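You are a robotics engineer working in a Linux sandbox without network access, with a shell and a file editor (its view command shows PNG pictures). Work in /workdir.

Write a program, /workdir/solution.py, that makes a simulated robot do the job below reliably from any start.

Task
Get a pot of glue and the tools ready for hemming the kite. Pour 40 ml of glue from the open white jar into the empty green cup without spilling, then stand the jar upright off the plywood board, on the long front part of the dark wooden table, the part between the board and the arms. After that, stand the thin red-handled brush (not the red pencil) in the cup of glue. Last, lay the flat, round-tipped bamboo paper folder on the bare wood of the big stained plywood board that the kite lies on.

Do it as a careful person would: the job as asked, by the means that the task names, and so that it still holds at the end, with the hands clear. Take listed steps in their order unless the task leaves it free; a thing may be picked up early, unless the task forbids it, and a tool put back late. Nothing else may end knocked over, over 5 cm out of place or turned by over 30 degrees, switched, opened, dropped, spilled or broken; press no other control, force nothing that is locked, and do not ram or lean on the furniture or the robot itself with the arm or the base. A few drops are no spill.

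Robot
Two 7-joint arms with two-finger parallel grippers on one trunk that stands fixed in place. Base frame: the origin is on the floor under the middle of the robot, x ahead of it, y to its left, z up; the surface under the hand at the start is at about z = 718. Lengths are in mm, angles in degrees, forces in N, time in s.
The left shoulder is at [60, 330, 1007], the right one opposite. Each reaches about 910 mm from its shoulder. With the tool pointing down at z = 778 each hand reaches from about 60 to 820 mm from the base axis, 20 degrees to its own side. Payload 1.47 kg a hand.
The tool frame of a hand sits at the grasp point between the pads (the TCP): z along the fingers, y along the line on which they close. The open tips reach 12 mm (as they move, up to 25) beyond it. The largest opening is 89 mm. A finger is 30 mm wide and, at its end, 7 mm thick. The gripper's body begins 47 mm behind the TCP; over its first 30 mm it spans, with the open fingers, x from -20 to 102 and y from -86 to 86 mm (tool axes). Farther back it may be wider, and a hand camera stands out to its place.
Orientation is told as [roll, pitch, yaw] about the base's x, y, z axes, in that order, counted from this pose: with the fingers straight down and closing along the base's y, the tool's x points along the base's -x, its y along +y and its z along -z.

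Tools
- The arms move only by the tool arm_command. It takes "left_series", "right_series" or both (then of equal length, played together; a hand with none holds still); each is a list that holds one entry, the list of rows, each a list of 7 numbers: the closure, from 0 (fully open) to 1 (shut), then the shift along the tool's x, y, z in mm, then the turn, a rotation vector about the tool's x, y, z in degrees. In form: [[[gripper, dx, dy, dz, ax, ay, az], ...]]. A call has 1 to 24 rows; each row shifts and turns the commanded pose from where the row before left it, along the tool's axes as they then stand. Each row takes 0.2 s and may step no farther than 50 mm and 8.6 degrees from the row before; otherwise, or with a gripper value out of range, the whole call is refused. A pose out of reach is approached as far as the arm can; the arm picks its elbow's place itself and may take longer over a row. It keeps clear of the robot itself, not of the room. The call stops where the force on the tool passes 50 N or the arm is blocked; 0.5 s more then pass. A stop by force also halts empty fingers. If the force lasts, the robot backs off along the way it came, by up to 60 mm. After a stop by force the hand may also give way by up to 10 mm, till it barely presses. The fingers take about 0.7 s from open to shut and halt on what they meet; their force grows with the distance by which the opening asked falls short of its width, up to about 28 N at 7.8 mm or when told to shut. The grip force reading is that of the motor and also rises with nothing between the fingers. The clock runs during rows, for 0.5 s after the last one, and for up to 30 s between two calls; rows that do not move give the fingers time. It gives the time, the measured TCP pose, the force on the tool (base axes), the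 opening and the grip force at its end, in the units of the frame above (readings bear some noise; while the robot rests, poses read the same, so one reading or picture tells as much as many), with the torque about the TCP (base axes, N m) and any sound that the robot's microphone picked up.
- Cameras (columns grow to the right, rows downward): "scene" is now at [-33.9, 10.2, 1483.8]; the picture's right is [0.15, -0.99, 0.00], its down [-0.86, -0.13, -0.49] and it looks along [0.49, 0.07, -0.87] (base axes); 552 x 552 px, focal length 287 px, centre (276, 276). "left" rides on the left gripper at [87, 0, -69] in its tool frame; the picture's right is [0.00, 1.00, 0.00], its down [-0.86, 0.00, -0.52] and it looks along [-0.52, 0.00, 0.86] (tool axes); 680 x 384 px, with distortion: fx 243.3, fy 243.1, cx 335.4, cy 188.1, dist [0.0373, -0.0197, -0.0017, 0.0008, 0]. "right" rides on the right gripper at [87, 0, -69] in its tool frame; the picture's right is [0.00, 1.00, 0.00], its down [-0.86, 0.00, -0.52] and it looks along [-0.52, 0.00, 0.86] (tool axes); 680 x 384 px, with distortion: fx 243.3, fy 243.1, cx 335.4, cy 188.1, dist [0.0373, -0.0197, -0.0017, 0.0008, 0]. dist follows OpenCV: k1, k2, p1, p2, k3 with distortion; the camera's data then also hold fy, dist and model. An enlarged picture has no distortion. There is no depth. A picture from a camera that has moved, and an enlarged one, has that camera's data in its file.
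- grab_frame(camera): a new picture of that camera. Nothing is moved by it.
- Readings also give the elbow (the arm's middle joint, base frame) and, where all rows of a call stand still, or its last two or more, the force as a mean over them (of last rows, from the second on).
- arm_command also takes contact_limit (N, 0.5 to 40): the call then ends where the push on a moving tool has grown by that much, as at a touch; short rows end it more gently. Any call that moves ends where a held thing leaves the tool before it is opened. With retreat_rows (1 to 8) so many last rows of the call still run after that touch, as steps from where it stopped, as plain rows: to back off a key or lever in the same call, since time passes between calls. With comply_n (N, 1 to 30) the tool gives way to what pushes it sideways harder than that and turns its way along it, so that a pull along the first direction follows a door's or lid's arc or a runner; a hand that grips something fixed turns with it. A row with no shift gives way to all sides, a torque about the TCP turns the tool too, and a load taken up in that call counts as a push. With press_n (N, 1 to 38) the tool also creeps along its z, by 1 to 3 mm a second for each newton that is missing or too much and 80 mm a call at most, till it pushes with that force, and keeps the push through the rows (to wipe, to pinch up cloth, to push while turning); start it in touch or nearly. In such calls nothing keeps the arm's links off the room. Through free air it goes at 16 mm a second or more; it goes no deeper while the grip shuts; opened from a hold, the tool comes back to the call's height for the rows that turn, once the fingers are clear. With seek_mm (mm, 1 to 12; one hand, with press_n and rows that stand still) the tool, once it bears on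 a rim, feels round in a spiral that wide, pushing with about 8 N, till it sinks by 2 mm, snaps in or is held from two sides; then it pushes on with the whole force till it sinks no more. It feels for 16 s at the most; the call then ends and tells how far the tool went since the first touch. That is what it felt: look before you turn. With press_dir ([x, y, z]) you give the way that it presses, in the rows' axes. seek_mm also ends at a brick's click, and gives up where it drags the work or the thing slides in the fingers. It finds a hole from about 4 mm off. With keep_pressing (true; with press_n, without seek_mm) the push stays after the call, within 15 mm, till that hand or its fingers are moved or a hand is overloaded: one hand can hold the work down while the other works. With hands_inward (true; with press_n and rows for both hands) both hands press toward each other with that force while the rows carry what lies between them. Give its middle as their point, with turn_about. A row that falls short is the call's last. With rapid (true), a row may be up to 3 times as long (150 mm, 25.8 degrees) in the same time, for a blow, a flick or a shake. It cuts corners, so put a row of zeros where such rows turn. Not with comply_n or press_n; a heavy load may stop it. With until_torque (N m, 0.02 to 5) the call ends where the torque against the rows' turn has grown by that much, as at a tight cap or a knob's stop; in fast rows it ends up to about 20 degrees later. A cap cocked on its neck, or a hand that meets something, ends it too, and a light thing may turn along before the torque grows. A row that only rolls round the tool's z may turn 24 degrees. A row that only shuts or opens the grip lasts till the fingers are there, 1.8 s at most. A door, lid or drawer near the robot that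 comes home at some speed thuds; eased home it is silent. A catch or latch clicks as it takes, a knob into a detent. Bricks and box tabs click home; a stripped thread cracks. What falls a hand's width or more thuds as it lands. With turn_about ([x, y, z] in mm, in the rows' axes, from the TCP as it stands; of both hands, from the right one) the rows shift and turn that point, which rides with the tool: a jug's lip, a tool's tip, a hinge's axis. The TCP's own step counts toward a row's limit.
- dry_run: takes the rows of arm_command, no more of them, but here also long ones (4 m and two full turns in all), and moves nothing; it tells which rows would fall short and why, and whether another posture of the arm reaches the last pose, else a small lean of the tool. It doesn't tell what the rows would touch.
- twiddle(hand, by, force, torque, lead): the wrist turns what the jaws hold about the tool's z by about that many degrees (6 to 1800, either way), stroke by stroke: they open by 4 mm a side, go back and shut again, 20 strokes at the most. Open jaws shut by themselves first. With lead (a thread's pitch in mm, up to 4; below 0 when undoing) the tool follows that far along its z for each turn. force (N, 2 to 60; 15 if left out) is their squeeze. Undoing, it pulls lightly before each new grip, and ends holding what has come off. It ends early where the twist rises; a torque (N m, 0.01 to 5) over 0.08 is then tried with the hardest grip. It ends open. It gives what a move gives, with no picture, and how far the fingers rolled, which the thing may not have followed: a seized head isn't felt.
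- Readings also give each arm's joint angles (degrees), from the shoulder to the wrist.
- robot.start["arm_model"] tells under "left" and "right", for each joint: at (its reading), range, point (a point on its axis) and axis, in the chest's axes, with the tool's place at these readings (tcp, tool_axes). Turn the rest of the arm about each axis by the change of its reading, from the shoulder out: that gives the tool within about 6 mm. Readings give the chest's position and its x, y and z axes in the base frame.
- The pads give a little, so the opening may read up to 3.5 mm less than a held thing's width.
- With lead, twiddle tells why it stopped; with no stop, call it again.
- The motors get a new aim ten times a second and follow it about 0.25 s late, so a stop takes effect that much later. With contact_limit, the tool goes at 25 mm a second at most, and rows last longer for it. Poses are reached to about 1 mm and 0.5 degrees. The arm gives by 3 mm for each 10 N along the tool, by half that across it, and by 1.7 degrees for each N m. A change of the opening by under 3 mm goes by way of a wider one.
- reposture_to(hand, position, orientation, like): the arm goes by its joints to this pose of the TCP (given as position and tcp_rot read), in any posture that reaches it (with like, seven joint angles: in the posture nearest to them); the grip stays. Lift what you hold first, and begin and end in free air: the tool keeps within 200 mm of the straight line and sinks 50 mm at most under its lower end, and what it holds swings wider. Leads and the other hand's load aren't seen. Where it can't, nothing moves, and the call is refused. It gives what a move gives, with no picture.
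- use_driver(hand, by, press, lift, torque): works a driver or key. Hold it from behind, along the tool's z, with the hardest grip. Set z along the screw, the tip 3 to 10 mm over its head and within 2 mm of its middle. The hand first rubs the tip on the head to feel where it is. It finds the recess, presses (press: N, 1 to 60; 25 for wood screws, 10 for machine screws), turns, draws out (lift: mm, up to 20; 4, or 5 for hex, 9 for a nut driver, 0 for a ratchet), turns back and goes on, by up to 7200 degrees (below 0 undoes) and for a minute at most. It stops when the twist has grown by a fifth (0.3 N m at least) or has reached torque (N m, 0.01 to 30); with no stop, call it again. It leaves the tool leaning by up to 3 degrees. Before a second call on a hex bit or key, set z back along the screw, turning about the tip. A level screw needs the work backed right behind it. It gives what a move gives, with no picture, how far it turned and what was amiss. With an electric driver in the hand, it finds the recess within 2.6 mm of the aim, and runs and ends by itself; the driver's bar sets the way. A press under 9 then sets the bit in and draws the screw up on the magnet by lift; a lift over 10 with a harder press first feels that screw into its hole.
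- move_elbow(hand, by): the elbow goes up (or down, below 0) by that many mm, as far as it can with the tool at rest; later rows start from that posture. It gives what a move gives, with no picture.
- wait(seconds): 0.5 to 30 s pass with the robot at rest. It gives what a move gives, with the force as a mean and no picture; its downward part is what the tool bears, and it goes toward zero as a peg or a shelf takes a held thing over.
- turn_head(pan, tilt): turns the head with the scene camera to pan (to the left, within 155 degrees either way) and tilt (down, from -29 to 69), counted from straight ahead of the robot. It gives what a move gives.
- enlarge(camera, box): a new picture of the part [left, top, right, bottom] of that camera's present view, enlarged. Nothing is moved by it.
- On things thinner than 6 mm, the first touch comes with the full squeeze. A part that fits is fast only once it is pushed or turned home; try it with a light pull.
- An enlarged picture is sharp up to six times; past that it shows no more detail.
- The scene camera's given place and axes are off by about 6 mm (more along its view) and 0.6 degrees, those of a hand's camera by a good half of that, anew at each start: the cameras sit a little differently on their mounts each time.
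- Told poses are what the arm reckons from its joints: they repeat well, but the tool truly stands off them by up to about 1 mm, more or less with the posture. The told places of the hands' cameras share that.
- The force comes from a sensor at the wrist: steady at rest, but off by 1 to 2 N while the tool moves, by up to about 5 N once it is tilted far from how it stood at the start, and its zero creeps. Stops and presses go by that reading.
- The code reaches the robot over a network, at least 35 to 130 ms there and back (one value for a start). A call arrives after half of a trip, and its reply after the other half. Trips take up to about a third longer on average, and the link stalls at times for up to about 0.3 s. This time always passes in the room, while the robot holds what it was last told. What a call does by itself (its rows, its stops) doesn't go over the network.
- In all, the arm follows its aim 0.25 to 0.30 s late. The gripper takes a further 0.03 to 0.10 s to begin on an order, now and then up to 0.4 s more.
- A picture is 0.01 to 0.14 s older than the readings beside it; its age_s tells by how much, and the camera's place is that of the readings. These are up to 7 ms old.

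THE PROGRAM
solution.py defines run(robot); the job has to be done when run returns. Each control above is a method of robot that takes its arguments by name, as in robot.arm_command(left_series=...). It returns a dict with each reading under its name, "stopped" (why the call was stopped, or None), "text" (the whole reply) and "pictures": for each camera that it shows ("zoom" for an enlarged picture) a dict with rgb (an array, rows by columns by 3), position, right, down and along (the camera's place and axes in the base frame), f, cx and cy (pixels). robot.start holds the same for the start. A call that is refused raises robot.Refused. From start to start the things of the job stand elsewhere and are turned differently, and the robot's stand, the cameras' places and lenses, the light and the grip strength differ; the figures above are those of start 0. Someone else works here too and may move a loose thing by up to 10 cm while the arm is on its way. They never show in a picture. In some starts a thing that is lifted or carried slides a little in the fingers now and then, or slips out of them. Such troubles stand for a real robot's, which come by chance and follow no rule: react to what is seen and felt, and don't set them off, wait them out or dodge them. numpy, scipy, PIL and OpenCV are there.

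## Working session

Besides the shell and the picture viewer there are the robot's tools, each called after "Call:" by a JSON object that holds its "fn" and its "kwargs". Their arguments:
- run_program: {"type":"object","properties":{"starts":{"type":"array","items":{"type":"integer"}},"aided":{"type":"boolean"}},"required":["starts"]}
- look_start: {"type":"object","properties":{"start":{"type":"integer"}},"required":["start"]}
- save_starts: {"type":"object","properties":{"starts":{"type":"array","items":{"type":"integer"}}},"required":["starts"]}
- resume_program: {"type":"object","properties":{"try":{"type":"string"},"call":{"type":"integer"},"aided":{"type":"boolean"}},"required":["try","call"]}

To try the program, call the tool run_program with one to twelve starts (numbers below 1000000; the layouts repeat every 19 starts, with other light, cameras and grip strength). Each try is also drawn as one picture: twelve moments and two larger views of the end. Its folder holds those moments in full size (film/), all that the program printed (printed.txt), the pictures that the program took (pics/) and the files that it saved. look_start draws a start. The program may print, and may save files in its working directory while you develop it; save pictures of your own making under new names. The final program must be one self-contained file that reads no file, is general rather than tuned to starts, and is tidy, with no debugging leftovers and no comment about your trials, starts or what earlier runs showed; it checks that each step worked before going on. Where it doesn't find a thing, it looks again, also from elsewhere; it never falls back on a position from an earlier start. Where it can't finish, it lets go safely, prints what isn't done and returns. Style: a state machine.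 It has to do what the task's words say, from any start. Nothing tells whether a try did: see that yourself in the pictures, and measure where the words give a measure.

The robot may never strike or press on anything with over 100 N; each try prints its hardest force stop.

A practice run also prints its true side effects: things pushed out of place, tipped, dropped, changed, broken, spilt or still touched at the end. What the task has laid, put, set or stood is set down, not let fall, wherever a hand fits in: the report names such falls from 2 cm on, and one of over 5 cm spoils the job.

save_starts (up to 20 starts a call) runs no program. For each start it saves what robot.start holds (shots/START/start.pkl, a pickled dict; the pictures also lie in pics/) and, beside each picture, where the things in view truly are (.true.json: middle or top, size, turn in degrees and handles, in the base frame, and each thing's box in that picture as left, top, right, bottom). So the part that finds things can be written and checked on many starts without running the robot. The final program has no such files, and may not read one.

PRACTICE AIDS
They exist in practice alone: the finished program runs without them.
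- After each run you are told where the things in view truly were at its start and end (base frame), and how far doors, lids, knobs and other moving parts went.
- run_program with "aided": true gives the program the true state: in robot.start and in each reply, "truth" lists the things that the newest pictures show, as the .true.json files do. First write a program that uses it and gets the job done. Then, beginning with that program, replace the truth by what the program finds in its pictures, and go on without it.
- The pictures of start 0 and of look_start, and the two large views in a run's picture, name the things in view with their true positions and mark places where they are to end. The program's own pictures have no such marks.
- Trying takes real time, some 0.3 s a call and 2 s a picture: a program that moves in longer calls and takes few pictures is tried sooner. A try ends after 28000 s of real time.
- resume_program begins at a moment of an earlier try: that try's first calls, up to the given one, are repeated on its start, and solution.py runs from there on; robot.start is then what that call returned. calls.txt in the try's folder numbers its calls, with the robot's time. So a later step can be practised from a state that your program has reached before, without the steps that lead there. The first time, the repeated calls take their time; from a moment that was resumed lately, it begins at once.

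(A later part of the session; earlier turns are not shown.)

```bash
        arm.touch_down(self.grasp.p[2], 30)
        self.let_go()

    def give_up(self):
        print("Not done: " + "; ".join(STEPS[name].words for name in STEPS if not self.done[name]))
        try:
            if self.held and self.is_holding(self.held):
                self.put_back()
            self.withdraw()
        except Setback as setback:
            print(f"The hand could not be cleared: {setback}")
        return State.DONE


def run(robot):
    Job(robot).run()
EOF
cat > dev/src/z_log.py <<'EOF'
# ================= logging scaffolding (practice only)
import json, os, builtins, time as _time
def print(*a):
    with open("dbg.txt", "a") as f:
        builtins.print(*a, file=f)
    if not str(a[0]).startswith(" ") and not (len(a) > 1 and a[1] == "call"):
        builtins.print(*[str(x)[:90] for x in a])
NAMES = {"jar": "glue jar", "cup": "rinse cup", "brush": "glue brush", "folder": "bamboo paper folder"}
TRUTH = {}
LOG = []
CUR = {"n": 0}
_call = Link.call
def call(self, control, **arguments):
    CUR["n"] += 1
    reply = _call(self, control, **arguments)
    if reply.get("stopped"):
        print("   stop", CUR["n"], control, reply["stopped"][:75], reply[JOB.arm.name + "_position"], reply[JOB.arm.name + "_contact_force"])
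    if control == "dry_run" and "every row" not in reply["text"]:
        print("   dry", CUR["n"], reply["text"][:250])
    for line in reply["text"].split("\n"):
        if "sound" in line or "heard" in line:
            print("   ", CUR["n"], line)
    if reply.get("pictures"):
        seen = {t["name"]: t for t in reply.get("truth", [])}
        for k, n in NAMES.items():
            if n in seen:
                old = TRUTH.get(n)
                if old and JOB.held != k and np.linalg.norm(np.array(old["centre"]) - seen[n]["centre"]) > 2:
                    print("   moved", CUR["n"], JOB.state.name, k, old["centre"], old["yaw"], "->", seen[n]["centre"], seen[n]["yaw"], seen[n]["tilt"])
        TRUTH.update(seen)
        LOG.append(dict(n=CUR["n"], state=JOB.state.name, held=JOB.held, arm=JOB.arm.name, camera=arguments.get("camera"), done=int(sum(JOB.done.values())),
                        p=JOB.arm.pose.p.tolist(), R=JOB.arm.pose.R.tolist(), opening=JOB.arm.opening, time=self.readings["time"],
                        truth={k: seen.get(n) for k, n in {**NAMES, "board": "plywood work board"}.items()}))
        json.dump(LOG, open("log.json", "w"))
    return reply
Link.call = call
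def spy(name, after):
    f = getattr(Job, name)
    def wrapped(self, *a, **k):
        r = f(self, *a, **k)
        after(self, r, *a)
        return r
    setattr(Job, name, wrapped)
def err(name, thing):
    t = TRUTH.get(NAMES[name])
    return (thing.at[:2] - (t["centre"][:2] if t else 0)).round(1) if thing else None
spy("confirm", lambda self, r, name, *a: print("   confirm", CUR["n"], name, err(name, r)))
spy("glimpse", lambda self, r, name, *a: print("   glimpse", CUR["n"], name, err(name, r)))
spy("align_head", lambda self, r, *a: print("   head", self.head.correction.round(1)))
def after_level(self, r):
    LOG[-1]["tag"] = f"{self.state.name[:4]} {self.tilt:.1f} {self.glue:.1f}"
    print("   level", CUR["n"], self.state.name, f"tilt {self.tilt:.1f} true", TRUTH.get("glue jar", {}).get("tilt"), f"ml {self.glue:.1f}", r, "hold", self.hold.point.round(1), round(self.hold.dip, 1))
spy("read_level", after_level)
spy("watch_brush", lambda self, r: print("   brush", CUR["n"], self.hold.point.round(1), round(self.hold.dip, 1)))
spy("take_jar", lambda self, r: print("   mouth error", self.mouth_error.round(1), "jar", in_tool(self.arm.pose, TRUTH["glue jar"]["centre"]).round(1) if TRUTH else None))
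for state in State:
    if state is not State.DONE:
        def wrapped(self, f=getattr(Job, state.name.lower()), state=state):
            print(state.name, "call", CUR["n"], "t", self.link.readings["time"], "cpu", round(_time.process_time()), self.arm.name, np.round(self.arm.reading("joint angles")).astype(int).tolist(), "w", self.arm.opening)
            return f(self)
        setattr(Job, state.name.lower(), wrapped)
def run(robot):
    global JOB
    JOB = Job(robot)
    JOB.run()
    print("END t", JOB.link.readings["time"])
EOF
dev/mk.sh z_log
cat > dev/t4.py <<'EOF'
import pickle, time, types, sys
sys.path.insert(0,'/workdir/dev')
from kin import truth
from data import *
exec(''.join(open('/workdir/dev/src/'+n+'.py').read() for n in ('a_head','b_see','c_arm','d_plan')))
def f(r): return None if r is None else (r.arm.name[0], round(facing(r.poses[-1])), round(dip_of(r.poses[-1])), np.degrees(r.last_posture).round().astype(int).tolist())
def g(r,start):
    if r is None: return None
    P=r.poses; mid=(P[0].p+P[8].p)/2
    return f"lift {P[0].p[2]-start.p[2]:.0f} bend {apart(P[4].p,mid):.0f} spin {8*wrap(facing(P[1])-facing(P[0])):.0f} to {P[9].p.round().astype(int).tolist()} h {facing(P[9]):.0f}"
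def fi(g):
    t=time.time(); r=next(filter(None,g),None); return r, round(time.time()-t,1)
SURF={}
for e in entries('010*'):
    if e['camera']=='scene' and e['state']=='SURVEY' and e['k']==1 and e['done']==3: SURF.setdefault(e['truth']['board']['top'][1],e)
SURF={k:Surfaces(Picture(load(e['file']))) for k,e in SURF.items()}
rng=np.random.default_rng(int(sys.argv[1])); J=float(sys.argv[2]); V=len(sys.argv)>3
for i in range(19):
    robot=types.SimpleNamespace(start=pickle.load(open(f'/workdir/shots/{i}/start.pkl','rb')))
    L=Link(robot); arms=[Arm(L,n) for n in ('right','left')]
    T=truth(i); S=SURF[T['plywood work board']['top'][1]]
    def th(n):
        c=np.array(T[n]['centre'],float)+J*level(rng.uniform(0,360)); c[0]=max(c[0],215); return Thing(at_height(c,719 if 'jar' in n else 718), level(T[n]['yaw']))
    jar,cup,br,fo=map(th,('glue jar','rinse cup','glue brush','bamboo paper folder'))
    cols=[(*cup.at[:2],CUP_RIM,803)]+S.columns(); hold=jar_hold(GRIPPED_MOUTH); out=[]
    r,t=fi(take_routes(arms,[None]*2,lambda a:jar_approaches(a,jar),89,cols,lambda a,q,gr:pour_routes(a,q,shifted(gr,130*UP),hold,cup))); out.append(('jar',f(r),t))
    bad=r is None
    if r:
        a=r.arm; pr,t=fi(pour_routes(a,r.last_posture,shifted(r.poses[-1],130*UP),hold,cup))
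        up=pour_pose(hold,cup,facing(pr.poses[-1]),0,15); q=a.trace(pr.last_posture,pr.poses[::-1][:5]+[up])
        L.readings[a.name+'_joint angles']=np.degrees(q); L.readings[a.name+'_position']=up.p; L.readings[a.name+'_tcp_rot']=Rotation.from_matrix(up.R@TOOL_DOWN).as_euler('xyz',degrees=True)
        S2=types.SimpleNamespace(**S.__dict__); tb=S.table.copy(); S.table=S.table|(S.points[...,0]<540)&(S.points[...,0]>200)&(S.points[...,1]>-150)
        d,t=fi(jar_down_routes(a,hold,S.places_for_jar(cup,fo,a.side),cols)); bad|=d is None
        if d: jp=in_room(d.poses[1],hold.point); cols=cols+[(*jp[:2],JAR_RADIUS,812)]; out.append(('down',jp[:2].round().tolist(),t))
    on=lambda a,q,gr:brush_routes(a,q,shifted(gr,42*UP),brush_hold(gr),cup,fo,cols)
    r,t=fi(take_routes(arms,[None]*2,lambda a:brush_approaches(br,38),38,cols,on)); out.append(('brush',f(r),t)); bad|=r is None
    if r:
        c,t=fi(on(r.arm,r.last_posture,r.poses[-1])); out.append(g(c,shifted(r.poses[-1],42*UP))); lean=level(facing(c.poses[-1]))
        cols=cols+[(*(cup.at + o * lean)[:2], 0.3 * o, TABLE_Z + 50 + 1.25 * o) for o in (40, 60, 80)]
    pl=S.places_for_folder()
    on=lambda a,q,gr:folder_routes(a,q,shifted(gr,42*UP),folder_hold(gr,fo),pl,cols)
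    r,t=fi(take_routes(arms,[None]*2,lambda a:folder_approaches(fo,50),50,cols,on)); out.append(('folder',f(r),t)); bad|=r is None
    if r: c,t=fi(on(r.arm,r.last_posture,r.poses[-1])); out.append(g(c,shifted(r.poses[-1],42*UP)))
    if bad: print('BAD',i,[o[:2] if isinstance(o,tuple) and o[1] is None else '' for o in out],[x.at[:2].round().tolist() for x in (jar,cup,br,fo)],round(heading_of(br.along)),round(heading_of(fo.along)))
    elif V: print(i,*[(o[0],o[1][:3],o[2]) if isinstance(o,tuple) else o for o in out])
EOF
python3 dev/t4.py 0 0 v
```

```text
1553 /workdir/solution.py
0 ('jar', ('r', 63, 22), 0.0) ('down', [386.0, 254.0], 0.1) ('brush', ('r', 96, 90), 0.0) lift 0 bend 0 spin 14 to [593, -122, 788] h 110 ('folder', ('r', -5, 90), 0.1) lift 0 bend 0 spin -85 to [674, -42, 785] h -90
1 ('jar', ('r', 55, 22), 0.0) ('down', [418.0, 190.0], 0.1) ('brush', ('r', -87, 90), 0.1) lift 0 bend 0 spin 188 to [548, -246, 788] h 101 ('folder', ('r', -176, 90), 0.1) lift 0 bend 180 spin -304 to [694, -62, 785] h -120
2 ('jar', ('r', 69, 22), 0.0) ('down', [482.0, 190.0], 0.1) ('brush', ('r', -90, 90), 0.1) lift 0 bend 0 spin 157 to [490, -246, 788] h 67 ('folder', ('r', -82, 90), 0.1) lift 0 bend 90 spin -8 to [674, -287, 785] h -90
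3 ('jar', ('r', 60, 22), 0.0) ('down', [322.0, 318.0], 0.1) ('brush', ('r', -102, 90), 0.1) lift 0 bend 0 spin 251 to [582, -20, 788] h 149 ('folder', ('r', -101, 90), 0.1) lift 0 bend 0 spin 191 to [674, -87, 785] h 90
4 ('jar', ('r', 60, 22), 0.0) ('down', [386.0, 222.0], 0.1) ('brush', ('r', 95, 90), 0.0) lift 0 bend 0 spin 12 to [583, -167, 788] h 107 ('folder', ('r', -99, 90), 0.1) lift 0 bend 0 spin 9 to [674, -242, 785] h -90
5 ('jar', ('r', 55, 22), 0.0) ('down', [450.0, 254.0], 0.0) ('brush', ('r', 111, 90), 0.0) lift 0 bend 0 spin -8 to [599, -200, 788] h 103 ('folder', ('r', -177, 90), 0.1) lift 0 bend 90 spin -273 to [674, -242, 785] h -90
6 ('jar', ('r', 52, 22), 0.0) ('down', [386.0, 158.0], 0.1) ('brush', ('r', 97, 90), 0.1) lift 0 bend 0 spin 4 to [511, -270, 788] h 101 ('folder', ('r', -144, 90), 0.1) lift 0 bend 0 spin 24 to [694, -62, 785] h -120
7 ('jar', ('r', 57, 22), 0.0) ('down', [290.0, 190.0], 0.0) ('brush', ('r', 140, 90), 0.1) lift 0 bend 0 spin -23 to [453, -177, 788] h 117 ('folder', ('r', -37, 90), 0.1) lift 0 bend 0 spin -53 to [674, -242, 785] h -90
8 ('jar', ('r', 58, 22), 0.0) ('down', [450.0, 254.0], 0.2) ('brush', ('r', -89, 90), 0.1) lift 0 bend 0 spin 196 to [556, -187, 788] h 107 ('folder', ('r', -107, 90), 0.1) lift 0 bend 0 spin 17 to [674, -242, 785] h -90
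9 ('jar', ('r', 59, 22), 0.0) ('down', [386.0, 222.0], 0.1) ('brush', ('r', -56, 90), 0.1) lift 0 bend 0 spin 163 to [580, -168, 788] h 107 ('folder', ('r', 10, 90), 2.4) lift 0 bend 0 spin 80 to [674, -242, 785] h 90
10 ('jar', ('r', 111, 22), 0.0) ('down', [450.0, 254.0], 0.1) ('brush', ('r', 72, 90), 0.0) lift 0 bend 0 spin 37 to [557, -163, 788] h 109 ('folder', ('l', -157, 90), 0.6) lift 0 bend 90 spin 67 to [674, 38, 785] h -90
11 ('jar', ('r', 58, 22), 0.0) ('down', [386.0, 222.0], 0.1) ('brush', ('r', -112, 90), 0.1) lift 0 bend 90 spin 217 to [555, -201, 788] h 105 ('folder', ('r', -40, 90), 0.1) lift 0 bend 0 spin -50 to [674, -242, 785] h -90
12 ('jar', ('r', 58, 22), 0.0) ('down', [418.0, 222.0], 0.1) ('brush', ('r', -101, 90), 0.1) lift 0 bend 0 spin 205 to [592, -190, 788] h 104 ('folder', ('r', 151, 90), 0.1) lift 0 bend 0 spin -61 to [674, -242, 785] h 90
13 ('jar', ('r', 55, 22), 0.0) ('down', [482.0, 222.0], 0.2) ('brush', ('r', 101, 90), 0.1) lift 0 bend 0 spin 3 to [564, -214, 788] h 104 ('folder', ('r', 57, 90), 0.1) lift 0 bend 90 spin 33 to [674, -242, 785] h 90
14 ('jar', ('r', 58, 22), 0.0) ('down', [258.0, 190.0], 0.0) ('brush', ('r', -99, 90), 0.1) lift 0 bend 0 spin 219 to [423, -175, 788] h 120 ('folder', ('l', 78, 90), 14.4) lift 0 bend 0 spin 12 to [654, -17, 785] h 90
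15 ('jar', ('r', 55, 22), 0.0) ('down', [450.0, 222.0], 0.1) ('brush', ('l', 100, 90), 0.1) lift 0 bend 90 spin -205 to [607, 163, 788] h -105 ('folder', ('r', 22, 90), 0.1) lift 0 bend 90 spin 68 to [674, -242, 785] h 90
16 ('jar', ('r', 57, 22), 0.0) ('down', [258.0, 158.0], 0.0) ('brush', ('r', -87, 90), 0.1) lift 0 bend 0 spin 204 to [419, -208, 788] h 117 ('folder', ('r', 21, 90), 2.6) lift 0 bend 0 spin 39 to [694, -62, 785] h 60
17 ('jar', ('r', 60, 22), 0.0) ('down', [354.0, 222.0], 0.1) ('brush', ('r', -77, 90), 0.1) lift 0 bend 90 spin 186 to [553, -169, 788] h 109 ('folder', ('r', 117, 90), 0.1) lift 0 bend 0 spin -27 to [674, -242, 785] h 90
18 ('jar', ('r', 63, 22), 0.0) ('down', [258.0, 286.0], 0.1) ('brush', ('r', -88, 90), 0.1) lift 0 bend 0 spin 210 to [472, -93, 788] h 122 ('folder', ('r', 86, 90), 0.1) lift 0 bend 0 spin 4 to [674, -42, 785] h 90
```

```bash
cd /workdir; ls; ls dev dev/src runs; cat dev/mk.sh; wc -l dev/src/*
```

```text
dev
pics
runs
shots
solution.py
start0
dev:
base.py
crop.py
cupfit.py
data.py
e1.py
e2.py
e3.py
e4a.py
e5.py
e6.py
ev.py
ev2.py
ev3.py
k2.py
kin.py
lv.py
meas.py
mk.sh
mont.py
pic.py
s1.py
s2.py
s3.py
s4.py
src
t1.py
t2.py
t3.py
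t4.py

dev/src:
a_head.py
b_see.py
c_arm.py
d_plan.py
e_job.py
z_aided0.py
z_exp1.py
z_log.py

runs:
002_start0
003_start0
004_start0
005_start0
006_start0
007_start0
008_start0
008_start3
009_start0
009_start10
009_start15
009_start3
010_start20
010_start21
010_start23
010_start24
010_start25
010_start26
010_start28
010_start30
010_start32
010_start33
010_start36
010_start37
011_start15
012_start0
012_start10
012_start21
012_start3
#!/bin/bash
cd /workdir/dev/src; F="a_head.py b_see.py c_arm.py d_plan.py e_job.py"; for x in "$@"; do F="$F $x.py"; done
python3 - $F <<'PY'
import sys
parts=[open(f).read().strip('\n') for f in sys.argv[1:]]
open('/workdir/solution.py','w').write('\n\n\n'.join(parts)+'\n')
PY
python3 -m py_compile /workdir/solution.py && wc -l /workdir/solution.py; rm -rf /workdir/__pycache__
  179 dev/src/a_head.py
  385 dev/src/b_see.py
  255 dev/src/c_arm.py
  170 dev/src/d_plan.py
  490 dev/src/e_job.py
   70 dev/src/z_aided0.py
   40 dev/src/z_exp1.py
   66 dev/src/z_log.py
 1655 total
```

```bash
cd /workdir; cat dev/src/a_head.py dev/src/c_arm.py
```

```text
"""Pour 40 ml of glue into the cup, put the jar down, stand the brush in the cup, lay the folder on the board.

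The head camera finds the things, the hand cameras confirm them from close by, and the amount
poured is read from the level of the glue in the cup.  Lengths are in mm, angles in degrees.
"""
import math
from collections import Counter, namedtuple
from enum import Enum, auto
from itertools import islice, product

import cv2
import numpy as np
from scipy import ndimage
from scipy.optimize import least_squares
from scipy.spatial.transform import Rotation

TABLE_Z = 718.0
BOARD_Z = 720.0
FRONT_PART = 555.0

JAR_HEIGHT = 92.0
JAR_RADIUS = 33.5
JAR_MOUTH = 28.3
JAR_BORE = 23.7
JAR_GRIP_HEIGHT = 37.0
JAR_GRIP_DIP = 22.0

CUP_HEIGHT = 85.0
CUP_RIM = 38.3
CUP_FLOOR = 4.5
CUP_BORE_FLOOR = 29.8
CUP_BORE_TOP = 36.8

BRUSH_LENGTH = 173.0
BRUSH_HANDLE = 137.0
BRUSH_WIDTH = 7.0
BRUSH_GRIP = 36.0
BRUSH_DEPTH = 22.5

FOLDER_LENGTH = 149.0
FOLDER_WIDTH = 22.0

GLUE_ML = 40.0

FREE_Z = 960.0
CARRY_HEIGHT = 42.0
WORK_AREA = np.array([[195.0, -640.0, TABLE_Z], [960.0, 380.0, TABLE_Z]])

UP = np.array([0.0, 0.0, 1.0])
TOOL_DOWN = np.diag([-1.0, 1.0, -1.0])

Pose = namedtuple("Pose", "p R")
Thing = namedtuple("Thing", "at along", defaults=[None])
Hold = namedtuple("Hold", "point dip")


class Setback(Exception):
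    """A step did not work out; the state machine decides what to try next."""


class Blocked(Setback):
    """A move could not be carried out, so another route should be tried."""


class Refusal(Blocked):
    """The robot refused a call and moved nothing."""


# ---------------------------------------------------------------- geometry

def unit(v):
    return v / np.linalg.norm(v)


def level(heading):
    """The horizontal unit vector of a heading."""
    return np.array([math.cos(math.radians(heading)), math.sin(math.radians(heading)), 0.0])


def heading_of(v):
    return math.degrees(math.atan2(v[1], v[0]))


def wrap(angle):
    return (angle + 180.0) % 360.0 - 180.0


def at_height(point, z):
    return np.array([point[0], point[1], z])


def apart(a, b):
    """The horizontal distance of two points."""
    return math.hypot(a[0] - b[0], a[1] - b[1])


def tool_axes(heading, dip):
    """Fingers along `heading`, sunk by `dip`, closing horizontally, the camera on top."""
    ahead, s, c = level(heading), math.sin(math.radians(dip)), math.cos(math.radians(dip))
    x, z = ahead * s + UP * c, ahead * c - UP * s
    return np.column_stack([x, np.cross(z, x), z])


def facing(pose):
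    """The heading that `tool_axes` would take for this pose."""
    return heading_of(np.cross(UP, pose.R[:, 1]))


def dip_of(pose):
    return math.degrees(math.atan2(-pose.R[2, 2], pose.R[2, 0]))


def in_room(pose, points):
    """Points of the tool frame in the base frame."""
    return pose.p + np.asarray(points) @ pose.R.T


def in_tool(pose, points):
    return (np.asarray(points) - pose.p) @ pose.R


def turn_vector(R):
    return Rotation.from_matrix(R).as_rotvec()


def angle_between(Ra, Rb):
    return math.degrees(np.linalg.norm(turn_vector(Ra.T @ Rb)))


def shifted(pose, by):
    return Pose(pose.p + by, pose.R)


def backed_off(pose, distance):
    return shifted(pose, -distance * pose.R[:, 2])


def raised(pose, z):
    return Pose(at_height(pose.p, z), pose.R)


def subdivide(start, poses, step, turn):
    """The poses of a path from `start`, no two farther apart than `step` and `turn`."""
    path = []
    for goal in poses:
        spin = turn_vector(start.R.T @ goal.R)
        count = max(np.linalg.norm(goal.p - start.p) / step, math.degrees(np.linalg.norm(spin)) / turn)
        count = max(1, math.ceil(count - 0.02))
        for k in np.arange(1, count + 1) / count:
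            path.append(Pose(start.p + (goal.p - start.p) * k, start.R @ Rotation.from_rotvec(spin * k).as_matrix()))
        start = goal
    return path


def around(count):
    return np.linspace(0, 2 * math.pi, count, endpoint=False)


def circle(centre, radius, angles):
    """Points of a horizontal circle; radius and angles (radians) broadcast."""
    ring = np.stack([np.cos(angles), np.sin(angles), np.zeros_like(angles)], -1)
    return np.asarray(centre) + np.asarray(radius)[..., None] * ring


def square_around(centre, half):
    return np.array([centre - [half, half, 0], centre + [half, half, 0]])


def quarters(area):
    """Four overlapping parts of a rectangle."""
    size = area[1] - area[0]
    return [area[0] + size * [[x, y, 0], [x + 0.6, y + 0.6, 0]] for x, y in product((0, 0.4), repeat=2)]


def corners(area, height):
    """The corners of the box that stands on a rectangle of the table."""
    return np.array(list(product(area[:, 0], area[:, 1], (TABLE_Z, TABLE_Z + height))))


# ---------------------------------------------------------------- arms

def hand_spheres(opening):
    """The hand as spheres (x, y, z, radius) in the tool frame."""
    spheres = [(0, 0, -72, 26), (-42, 0, -97, 22), (93, 0, -76, 20), (65, 0, -105, 12),
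               (0, 0, -180, 42), (0, 0, -225, 45), (0, 0, -262, 48)]
    for s in (-1, 1):
        spheres += [(0, s * (opening / 2 + 2), z, 14) for z in (8, -10, -26)]
        spheres += [(0, s * (40 + 0.36 * opening), -58, 15), (0, s * (24 + 0.42 * opening), -38, 14),
                    (12, s * 40, -59, 14), (-12, s * 40, -59, 14),
                    (0, s * 28, -72, 26), (0, s * 22, -105, 33), (0, s * 15, -135, 38)]
    return np.array(spheres, float)


def rod_spheres(one_end, other_end, radius):
    return np.column_stack([np.linspace(one_end, other_end, 10), np.full(10, radius)])


def finger_reach(opening):
    """How far the finger tips stand out beyond the TCP."""
    return 25.0 - 13.0 * (opening / 89.0) ** 3


def clearance(poses, spheres, columns):
    """The least gap between spheres carried through the poses and upright columns (x, y, radius, top)."""
    columns, gap = np.array(columns, float), math.inf
    for pose in subdivide(poses[0], poses, 20, 10):
        centres = in_room(pose, spheres[:, :3])
        beside = np.linalg.norm(centres[:, None, :2] - columns[:, :2], axis=2) - columns[:, 2]
        above = centres[:, 2:3] - columns[:, 3]
        gap = min(gap, (np.hypot(np.maximum(beside, 0), np.maximum(above, 0)) - spheres[:, 3:]).min())
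    return gap


class Link:
    """The robot, with its latest readings."""

    def __init__(self, robot):
        self.robot = robot
        self.readings = dict(robot.start)

    def call(self, control, **arguments):
        try:
            reply = getattr(self.robot, control)(**arguments)
        except self.robot.Refused as refusal:
            raise Refusal(f"{control} was refused: {refusal}") from None
        self.readings.update(reply)
        return reply

    def wait(self, seconds):
        self.call("wait", seconds=seconds)

    def enlarge(self, camera, frame, points):
        """An enlarged picture of the part of the camera's view that holds the points."""
        height, width = frame.rgb.shape[:2]
        uv = frame.project(points)
        low = np.clip(uv.min(0), 0, [width - 40, height - 40])
        high = np.clip(uv.max(0), low + 40, [width, height])
        box = [int(v) for v in (*low, *high)]
        return Picture(self.call("enlarge", camera=camera, box=box)["pictures"]["zoom"])


class Arm:
    """One arm: its kinematics, its moves, its gripper and its camera."""

    FULL_OPENING = 89.0
    SPARE_TRAVEL = np.radians([8, 8, 8, 2, 8, 8, 8])

    def __init__(self, link, name):
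        self.link, self.name = link, name
        self.side = 1 if name == "left" else -1
        start = link.robot.start
        model, chest = start["arm_model"][name], np.array(start["chest position"])
        self.rest = np.radians(model["at"])
        self.limits = np.radians(model["range"])
        self.axes = np.array([unit(np.array(axis)) for axis in model["axis"]])
        self.crosses = np.array([np.cross(np.eye(3), axis) for axis in self.axes])
        self.points = np.array(model["point"]) + chest
        self.home = Pose(np.array(model["tcp"]) + chest, np.array(model["tool_axes"]).T)
        self.shoulder = self.points[1]
        self.closure = 0.0
        self.lens = Picture(start["pictures"][name])
        self.lens_place = in_tool(self.pose, self.lens.position)
        self.lens_axes = self.pose.R.T @ self.lens.axes

    def reading(self, what):
        return self.link.readings[f"{self.name}_{what}"]

    @property
    def pose(self):
        turned = Rotation.from_euler("xyz", self.reading("tcp_rot"), degrees=True).as_matrix()
        return Pose(np.array(self.reading("position"), float), turned @ TOOL_DOWN)

    @property
    def joints(self):
        return np.radians(self.reading("joint angles"))

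    @property
    def opening(self):
        return self.reading("gripper_width")

    def bearing(self, point):
        return heading_of(point - self.shoulder)

    def forward(self, q):
        """The tool's pose and its Jacobian at the joint angles q."""
        R, t = np.eye(3), np.zeros(3)
        axes, points = np.empty((7, 3)), np.empty((7, 3))
        for i, angle in enumerate(q - self.rest):
            axes[i], points[i] = R @ self.axes[i], R @ self.points[i] + t
            K = self.crosses[i]
            R = R @ (np.eye(3) + math.sin(angle) * K + (1 - math.cos(angle)) * K @ K)
            t = points[i] - R @ self.points[i]
        pose = Pose(R @ self.home.p + t, R @ self.home.R)
        return pose, np.vstack([np.cross(axes, pose.p - points).T / 300, axes.T])

    def solve(self, goal, q, rounds, weights=np.ones(7)):
        """Joint angles near q that reach the goal with some travel to spare, or None."""
        for _ in range(rounds):
            pose, J = self.forward(q)
            error = np.r_[(goal.p - pose.p) / 300, turn_vector(goal.R @ pose.R.T)]
            if np.linalg.norm(error) < 2e-3:
                q = np.radians(wrap(np.degrees(q)))
                spare = np.minimum(q - self.limits[:, 0], self.limits[:, 1] - q)
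                return q if np.all(spare > self.SPARE_TRAVEL) and math.degrees(q[3]) > 30 else None
            step = weights * (J.T @ np.linalg.solve((J * weights) @ J.T + 1e-3 * np.eye(6), error))
            q = q + step * min(1.0, 0.4 / np.abs(step).max())
        return None

    def posture(self, goal):
        """A posture for the goal with the elbow up and the wrist bent its roomy way, or None."""
        swing = -self.side * self.bearing(goal.p)
        weights = np.array([1, 1, 0.1, 1, 1, 1, 4.0])
        for lift, bend, roll in ((30, 95, 0), (30, 95, 80), (30, 95, -80), (-20, 140, 0)):
            q = self.solve(goal, np.radians([swing, lift, 0, bend, roll, 60, -1.5 * roll]), 40, weights)
            if q is not None and math.degrees(q[5]) > 12 and abs(math.degrees(q[2])) < 60:
                return q
        return None

    def trace(self, q, poses):
        """The posture after following the poses from q, or None where the arm could not."""
        if q is None:
            return None
        for pose in subdivide(self.forward(q)[0], poses, 50, 12):
            reached = self.solve(pose, q, 12)
            if reached is None or np.abs(reached - q).max() > 1.0:
                return None
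            q = reached
        return q

    def rows(self, path):
        rows, last = [], self.pose
        for pose in path:
            spin = np.degrees(turn_vector(last.R.T @ pose.R))
            rows.append([self.closure, *in_tool(last, pose.p).tolist(), *spin.tolist()])
            last = pose
        return rows

    def send(self, rows, **options):
        return self.link.call("arm_command", **{f"{self.name}_series": [rows]}, **options)["stopped"]

    def can_follow(self, poses):
        """Ask the robot whether the arm reaches all of the poses from where it is."""
        reply = self.link.call("dry_run", **{f"{self.name}_series": [self.rows(poses)]})
        return not any("would fall short" in name for name in reply)

    def follow(self, poses, step, turn, options):
        path = subdivide(self.pose, poses, step, turn)
        for first in range(0, len(path), 24):
            stopped = self.send(self.rows(path[first:first + 24]), **options)
            if stopped:
                raise Blocked(f"the {self.name} arm was stopped: {stopped}")

    def is_at(self, goal, distance, angle):
        return np.linalg.norm(self.pose.p - goal.p) < distance and angle_between(self.pose.R, goal.R) < angle

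    def move(self, *poses, step=40.0, turn=8.0, **options):
        """Follow the poses in straight lines and make sure of arriving."""
        self.follow(poses, step, turn, options)
        if self.is_at(poses[-1], 20, 8) and not self.is_at(poses[-1], 5, 2.5):
            self.follow(poses[-1:], 5, 2, options)
        if not self.is_at(poses[-1], 6, 3):
            raise Blocked(f"the {self.name} arm fell short of its goal")

    def touch_down(self, z, slack):
        """Creep down until the tool meets something, which has to happen within `slack` of the height z."""
        for _ in range(2):
            goal = raised(self.pose, z - slack - 4)
            path = subdivide(self.pose, [goal], max(1.0, (self.pose.p[2] - goal.p[2]) / 24), 8)
            if not self.send(self.rows(path), contact_limit=3.5):
                raise Setback(f"the {self.name} hand did not meet the surface")
            if self.pose.p[2] < z + slack:
                return
        raise Blocked(f"the {self.name} hand met something above the surface")

    def swing_to(self, goal, q):
        """Go to the goal in the posture q; both ends must be well above everything."""
        try:
            self.reposture(goal, q)
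        except Refusal:
            halfway = Pose(at_height((goal.p + self.pose.p) / 2, 1080.0), tool_axes(self.bearing(goal.p), 90))
            self.reposture(halfway, self.posture(halfway))
            self.reposture(goal, q)

    def reposture(self, goal, q):
        orientation = Rotation.from_matrix(goal.R @ TOOL_DOWN).as_euler("xyz", degrees=True)
        like = {} if q is None else {"like": np.degrees(q).tolist()}
        reply = self.link.call("reposture_to", hand=self.name, position=goal.p.tolist(),
                               orientation=orientation.tolist(), **like)
        if reply["stopped"]:
            raise Blocked(f"the {self.name} arm was stopped: {reply['stopped']}")
        if not self.is_at(goal, 15, 6):
            raise Blocked(f"the {self.name} arm fell short of its goal")

    def set_opening(self, opening):
        self.closure = float(np.clip(1 - opening / self.FULL_OPENING, 0, 1))
        self.send([[self.closure, 0, 0, 0, 0, 0, 0]])

    def look(self, points):
        """An enlarged picture of the points from the hand's camera."""
        pose = self.pose
        self.lens.position, self.lens.axes = in_room(pose, self.lens_place), pose.R @ self.lens_axes
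        return self.link.enlarge(self.name, self.lens, points)

    def park(self):
        """Go to the side, out of the head camera's sight of the work."""
        goal = Pose(np.array([400.0, 670.0 * self.side, 1080.0]), tool_axes(0, 90))
        if np.linalg.norm(self.pose.p - goal.p) > 20:
            self.swing_to(goal, self.posture(goal))

    def viewing_pose(self, target, heading, dip, distance):
        """The tool pose that puts the target in the upper middle of the camera's view."""
        R = tool_axes(heading, dip)
        sight = R @ self.lens_axes @ unit(np.array([0.0, -0.3, 1.0]))
        return Pose(target - distance * sight - R @ self.lens_place, R)


class Head:
    """The camera on the head; `correction` is added to its told place."""

    def __init__(self, link):
        self.link = link
        self.frame = None
        self.correction = np.zeros(3)

    def aim(self, point):
        eye = Picture(self.link.robot.start["pictures"]["scene"]).position
        tilt = math.degrees(math.atan2(eye[2] - point[2], apart(point, eye)))
        self.link.call("turn_head", pan=heading_of(point - eye), tilt=tilt)
        self.frame = Picture(self.link.call("grab_frame", camera="scene")["pictures"]["scene"])

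    def look(self, points):
        picture = self.link.enlarge("scene", self.frame, points - self.correction)
        picture.position += self.correction
        return picture
```

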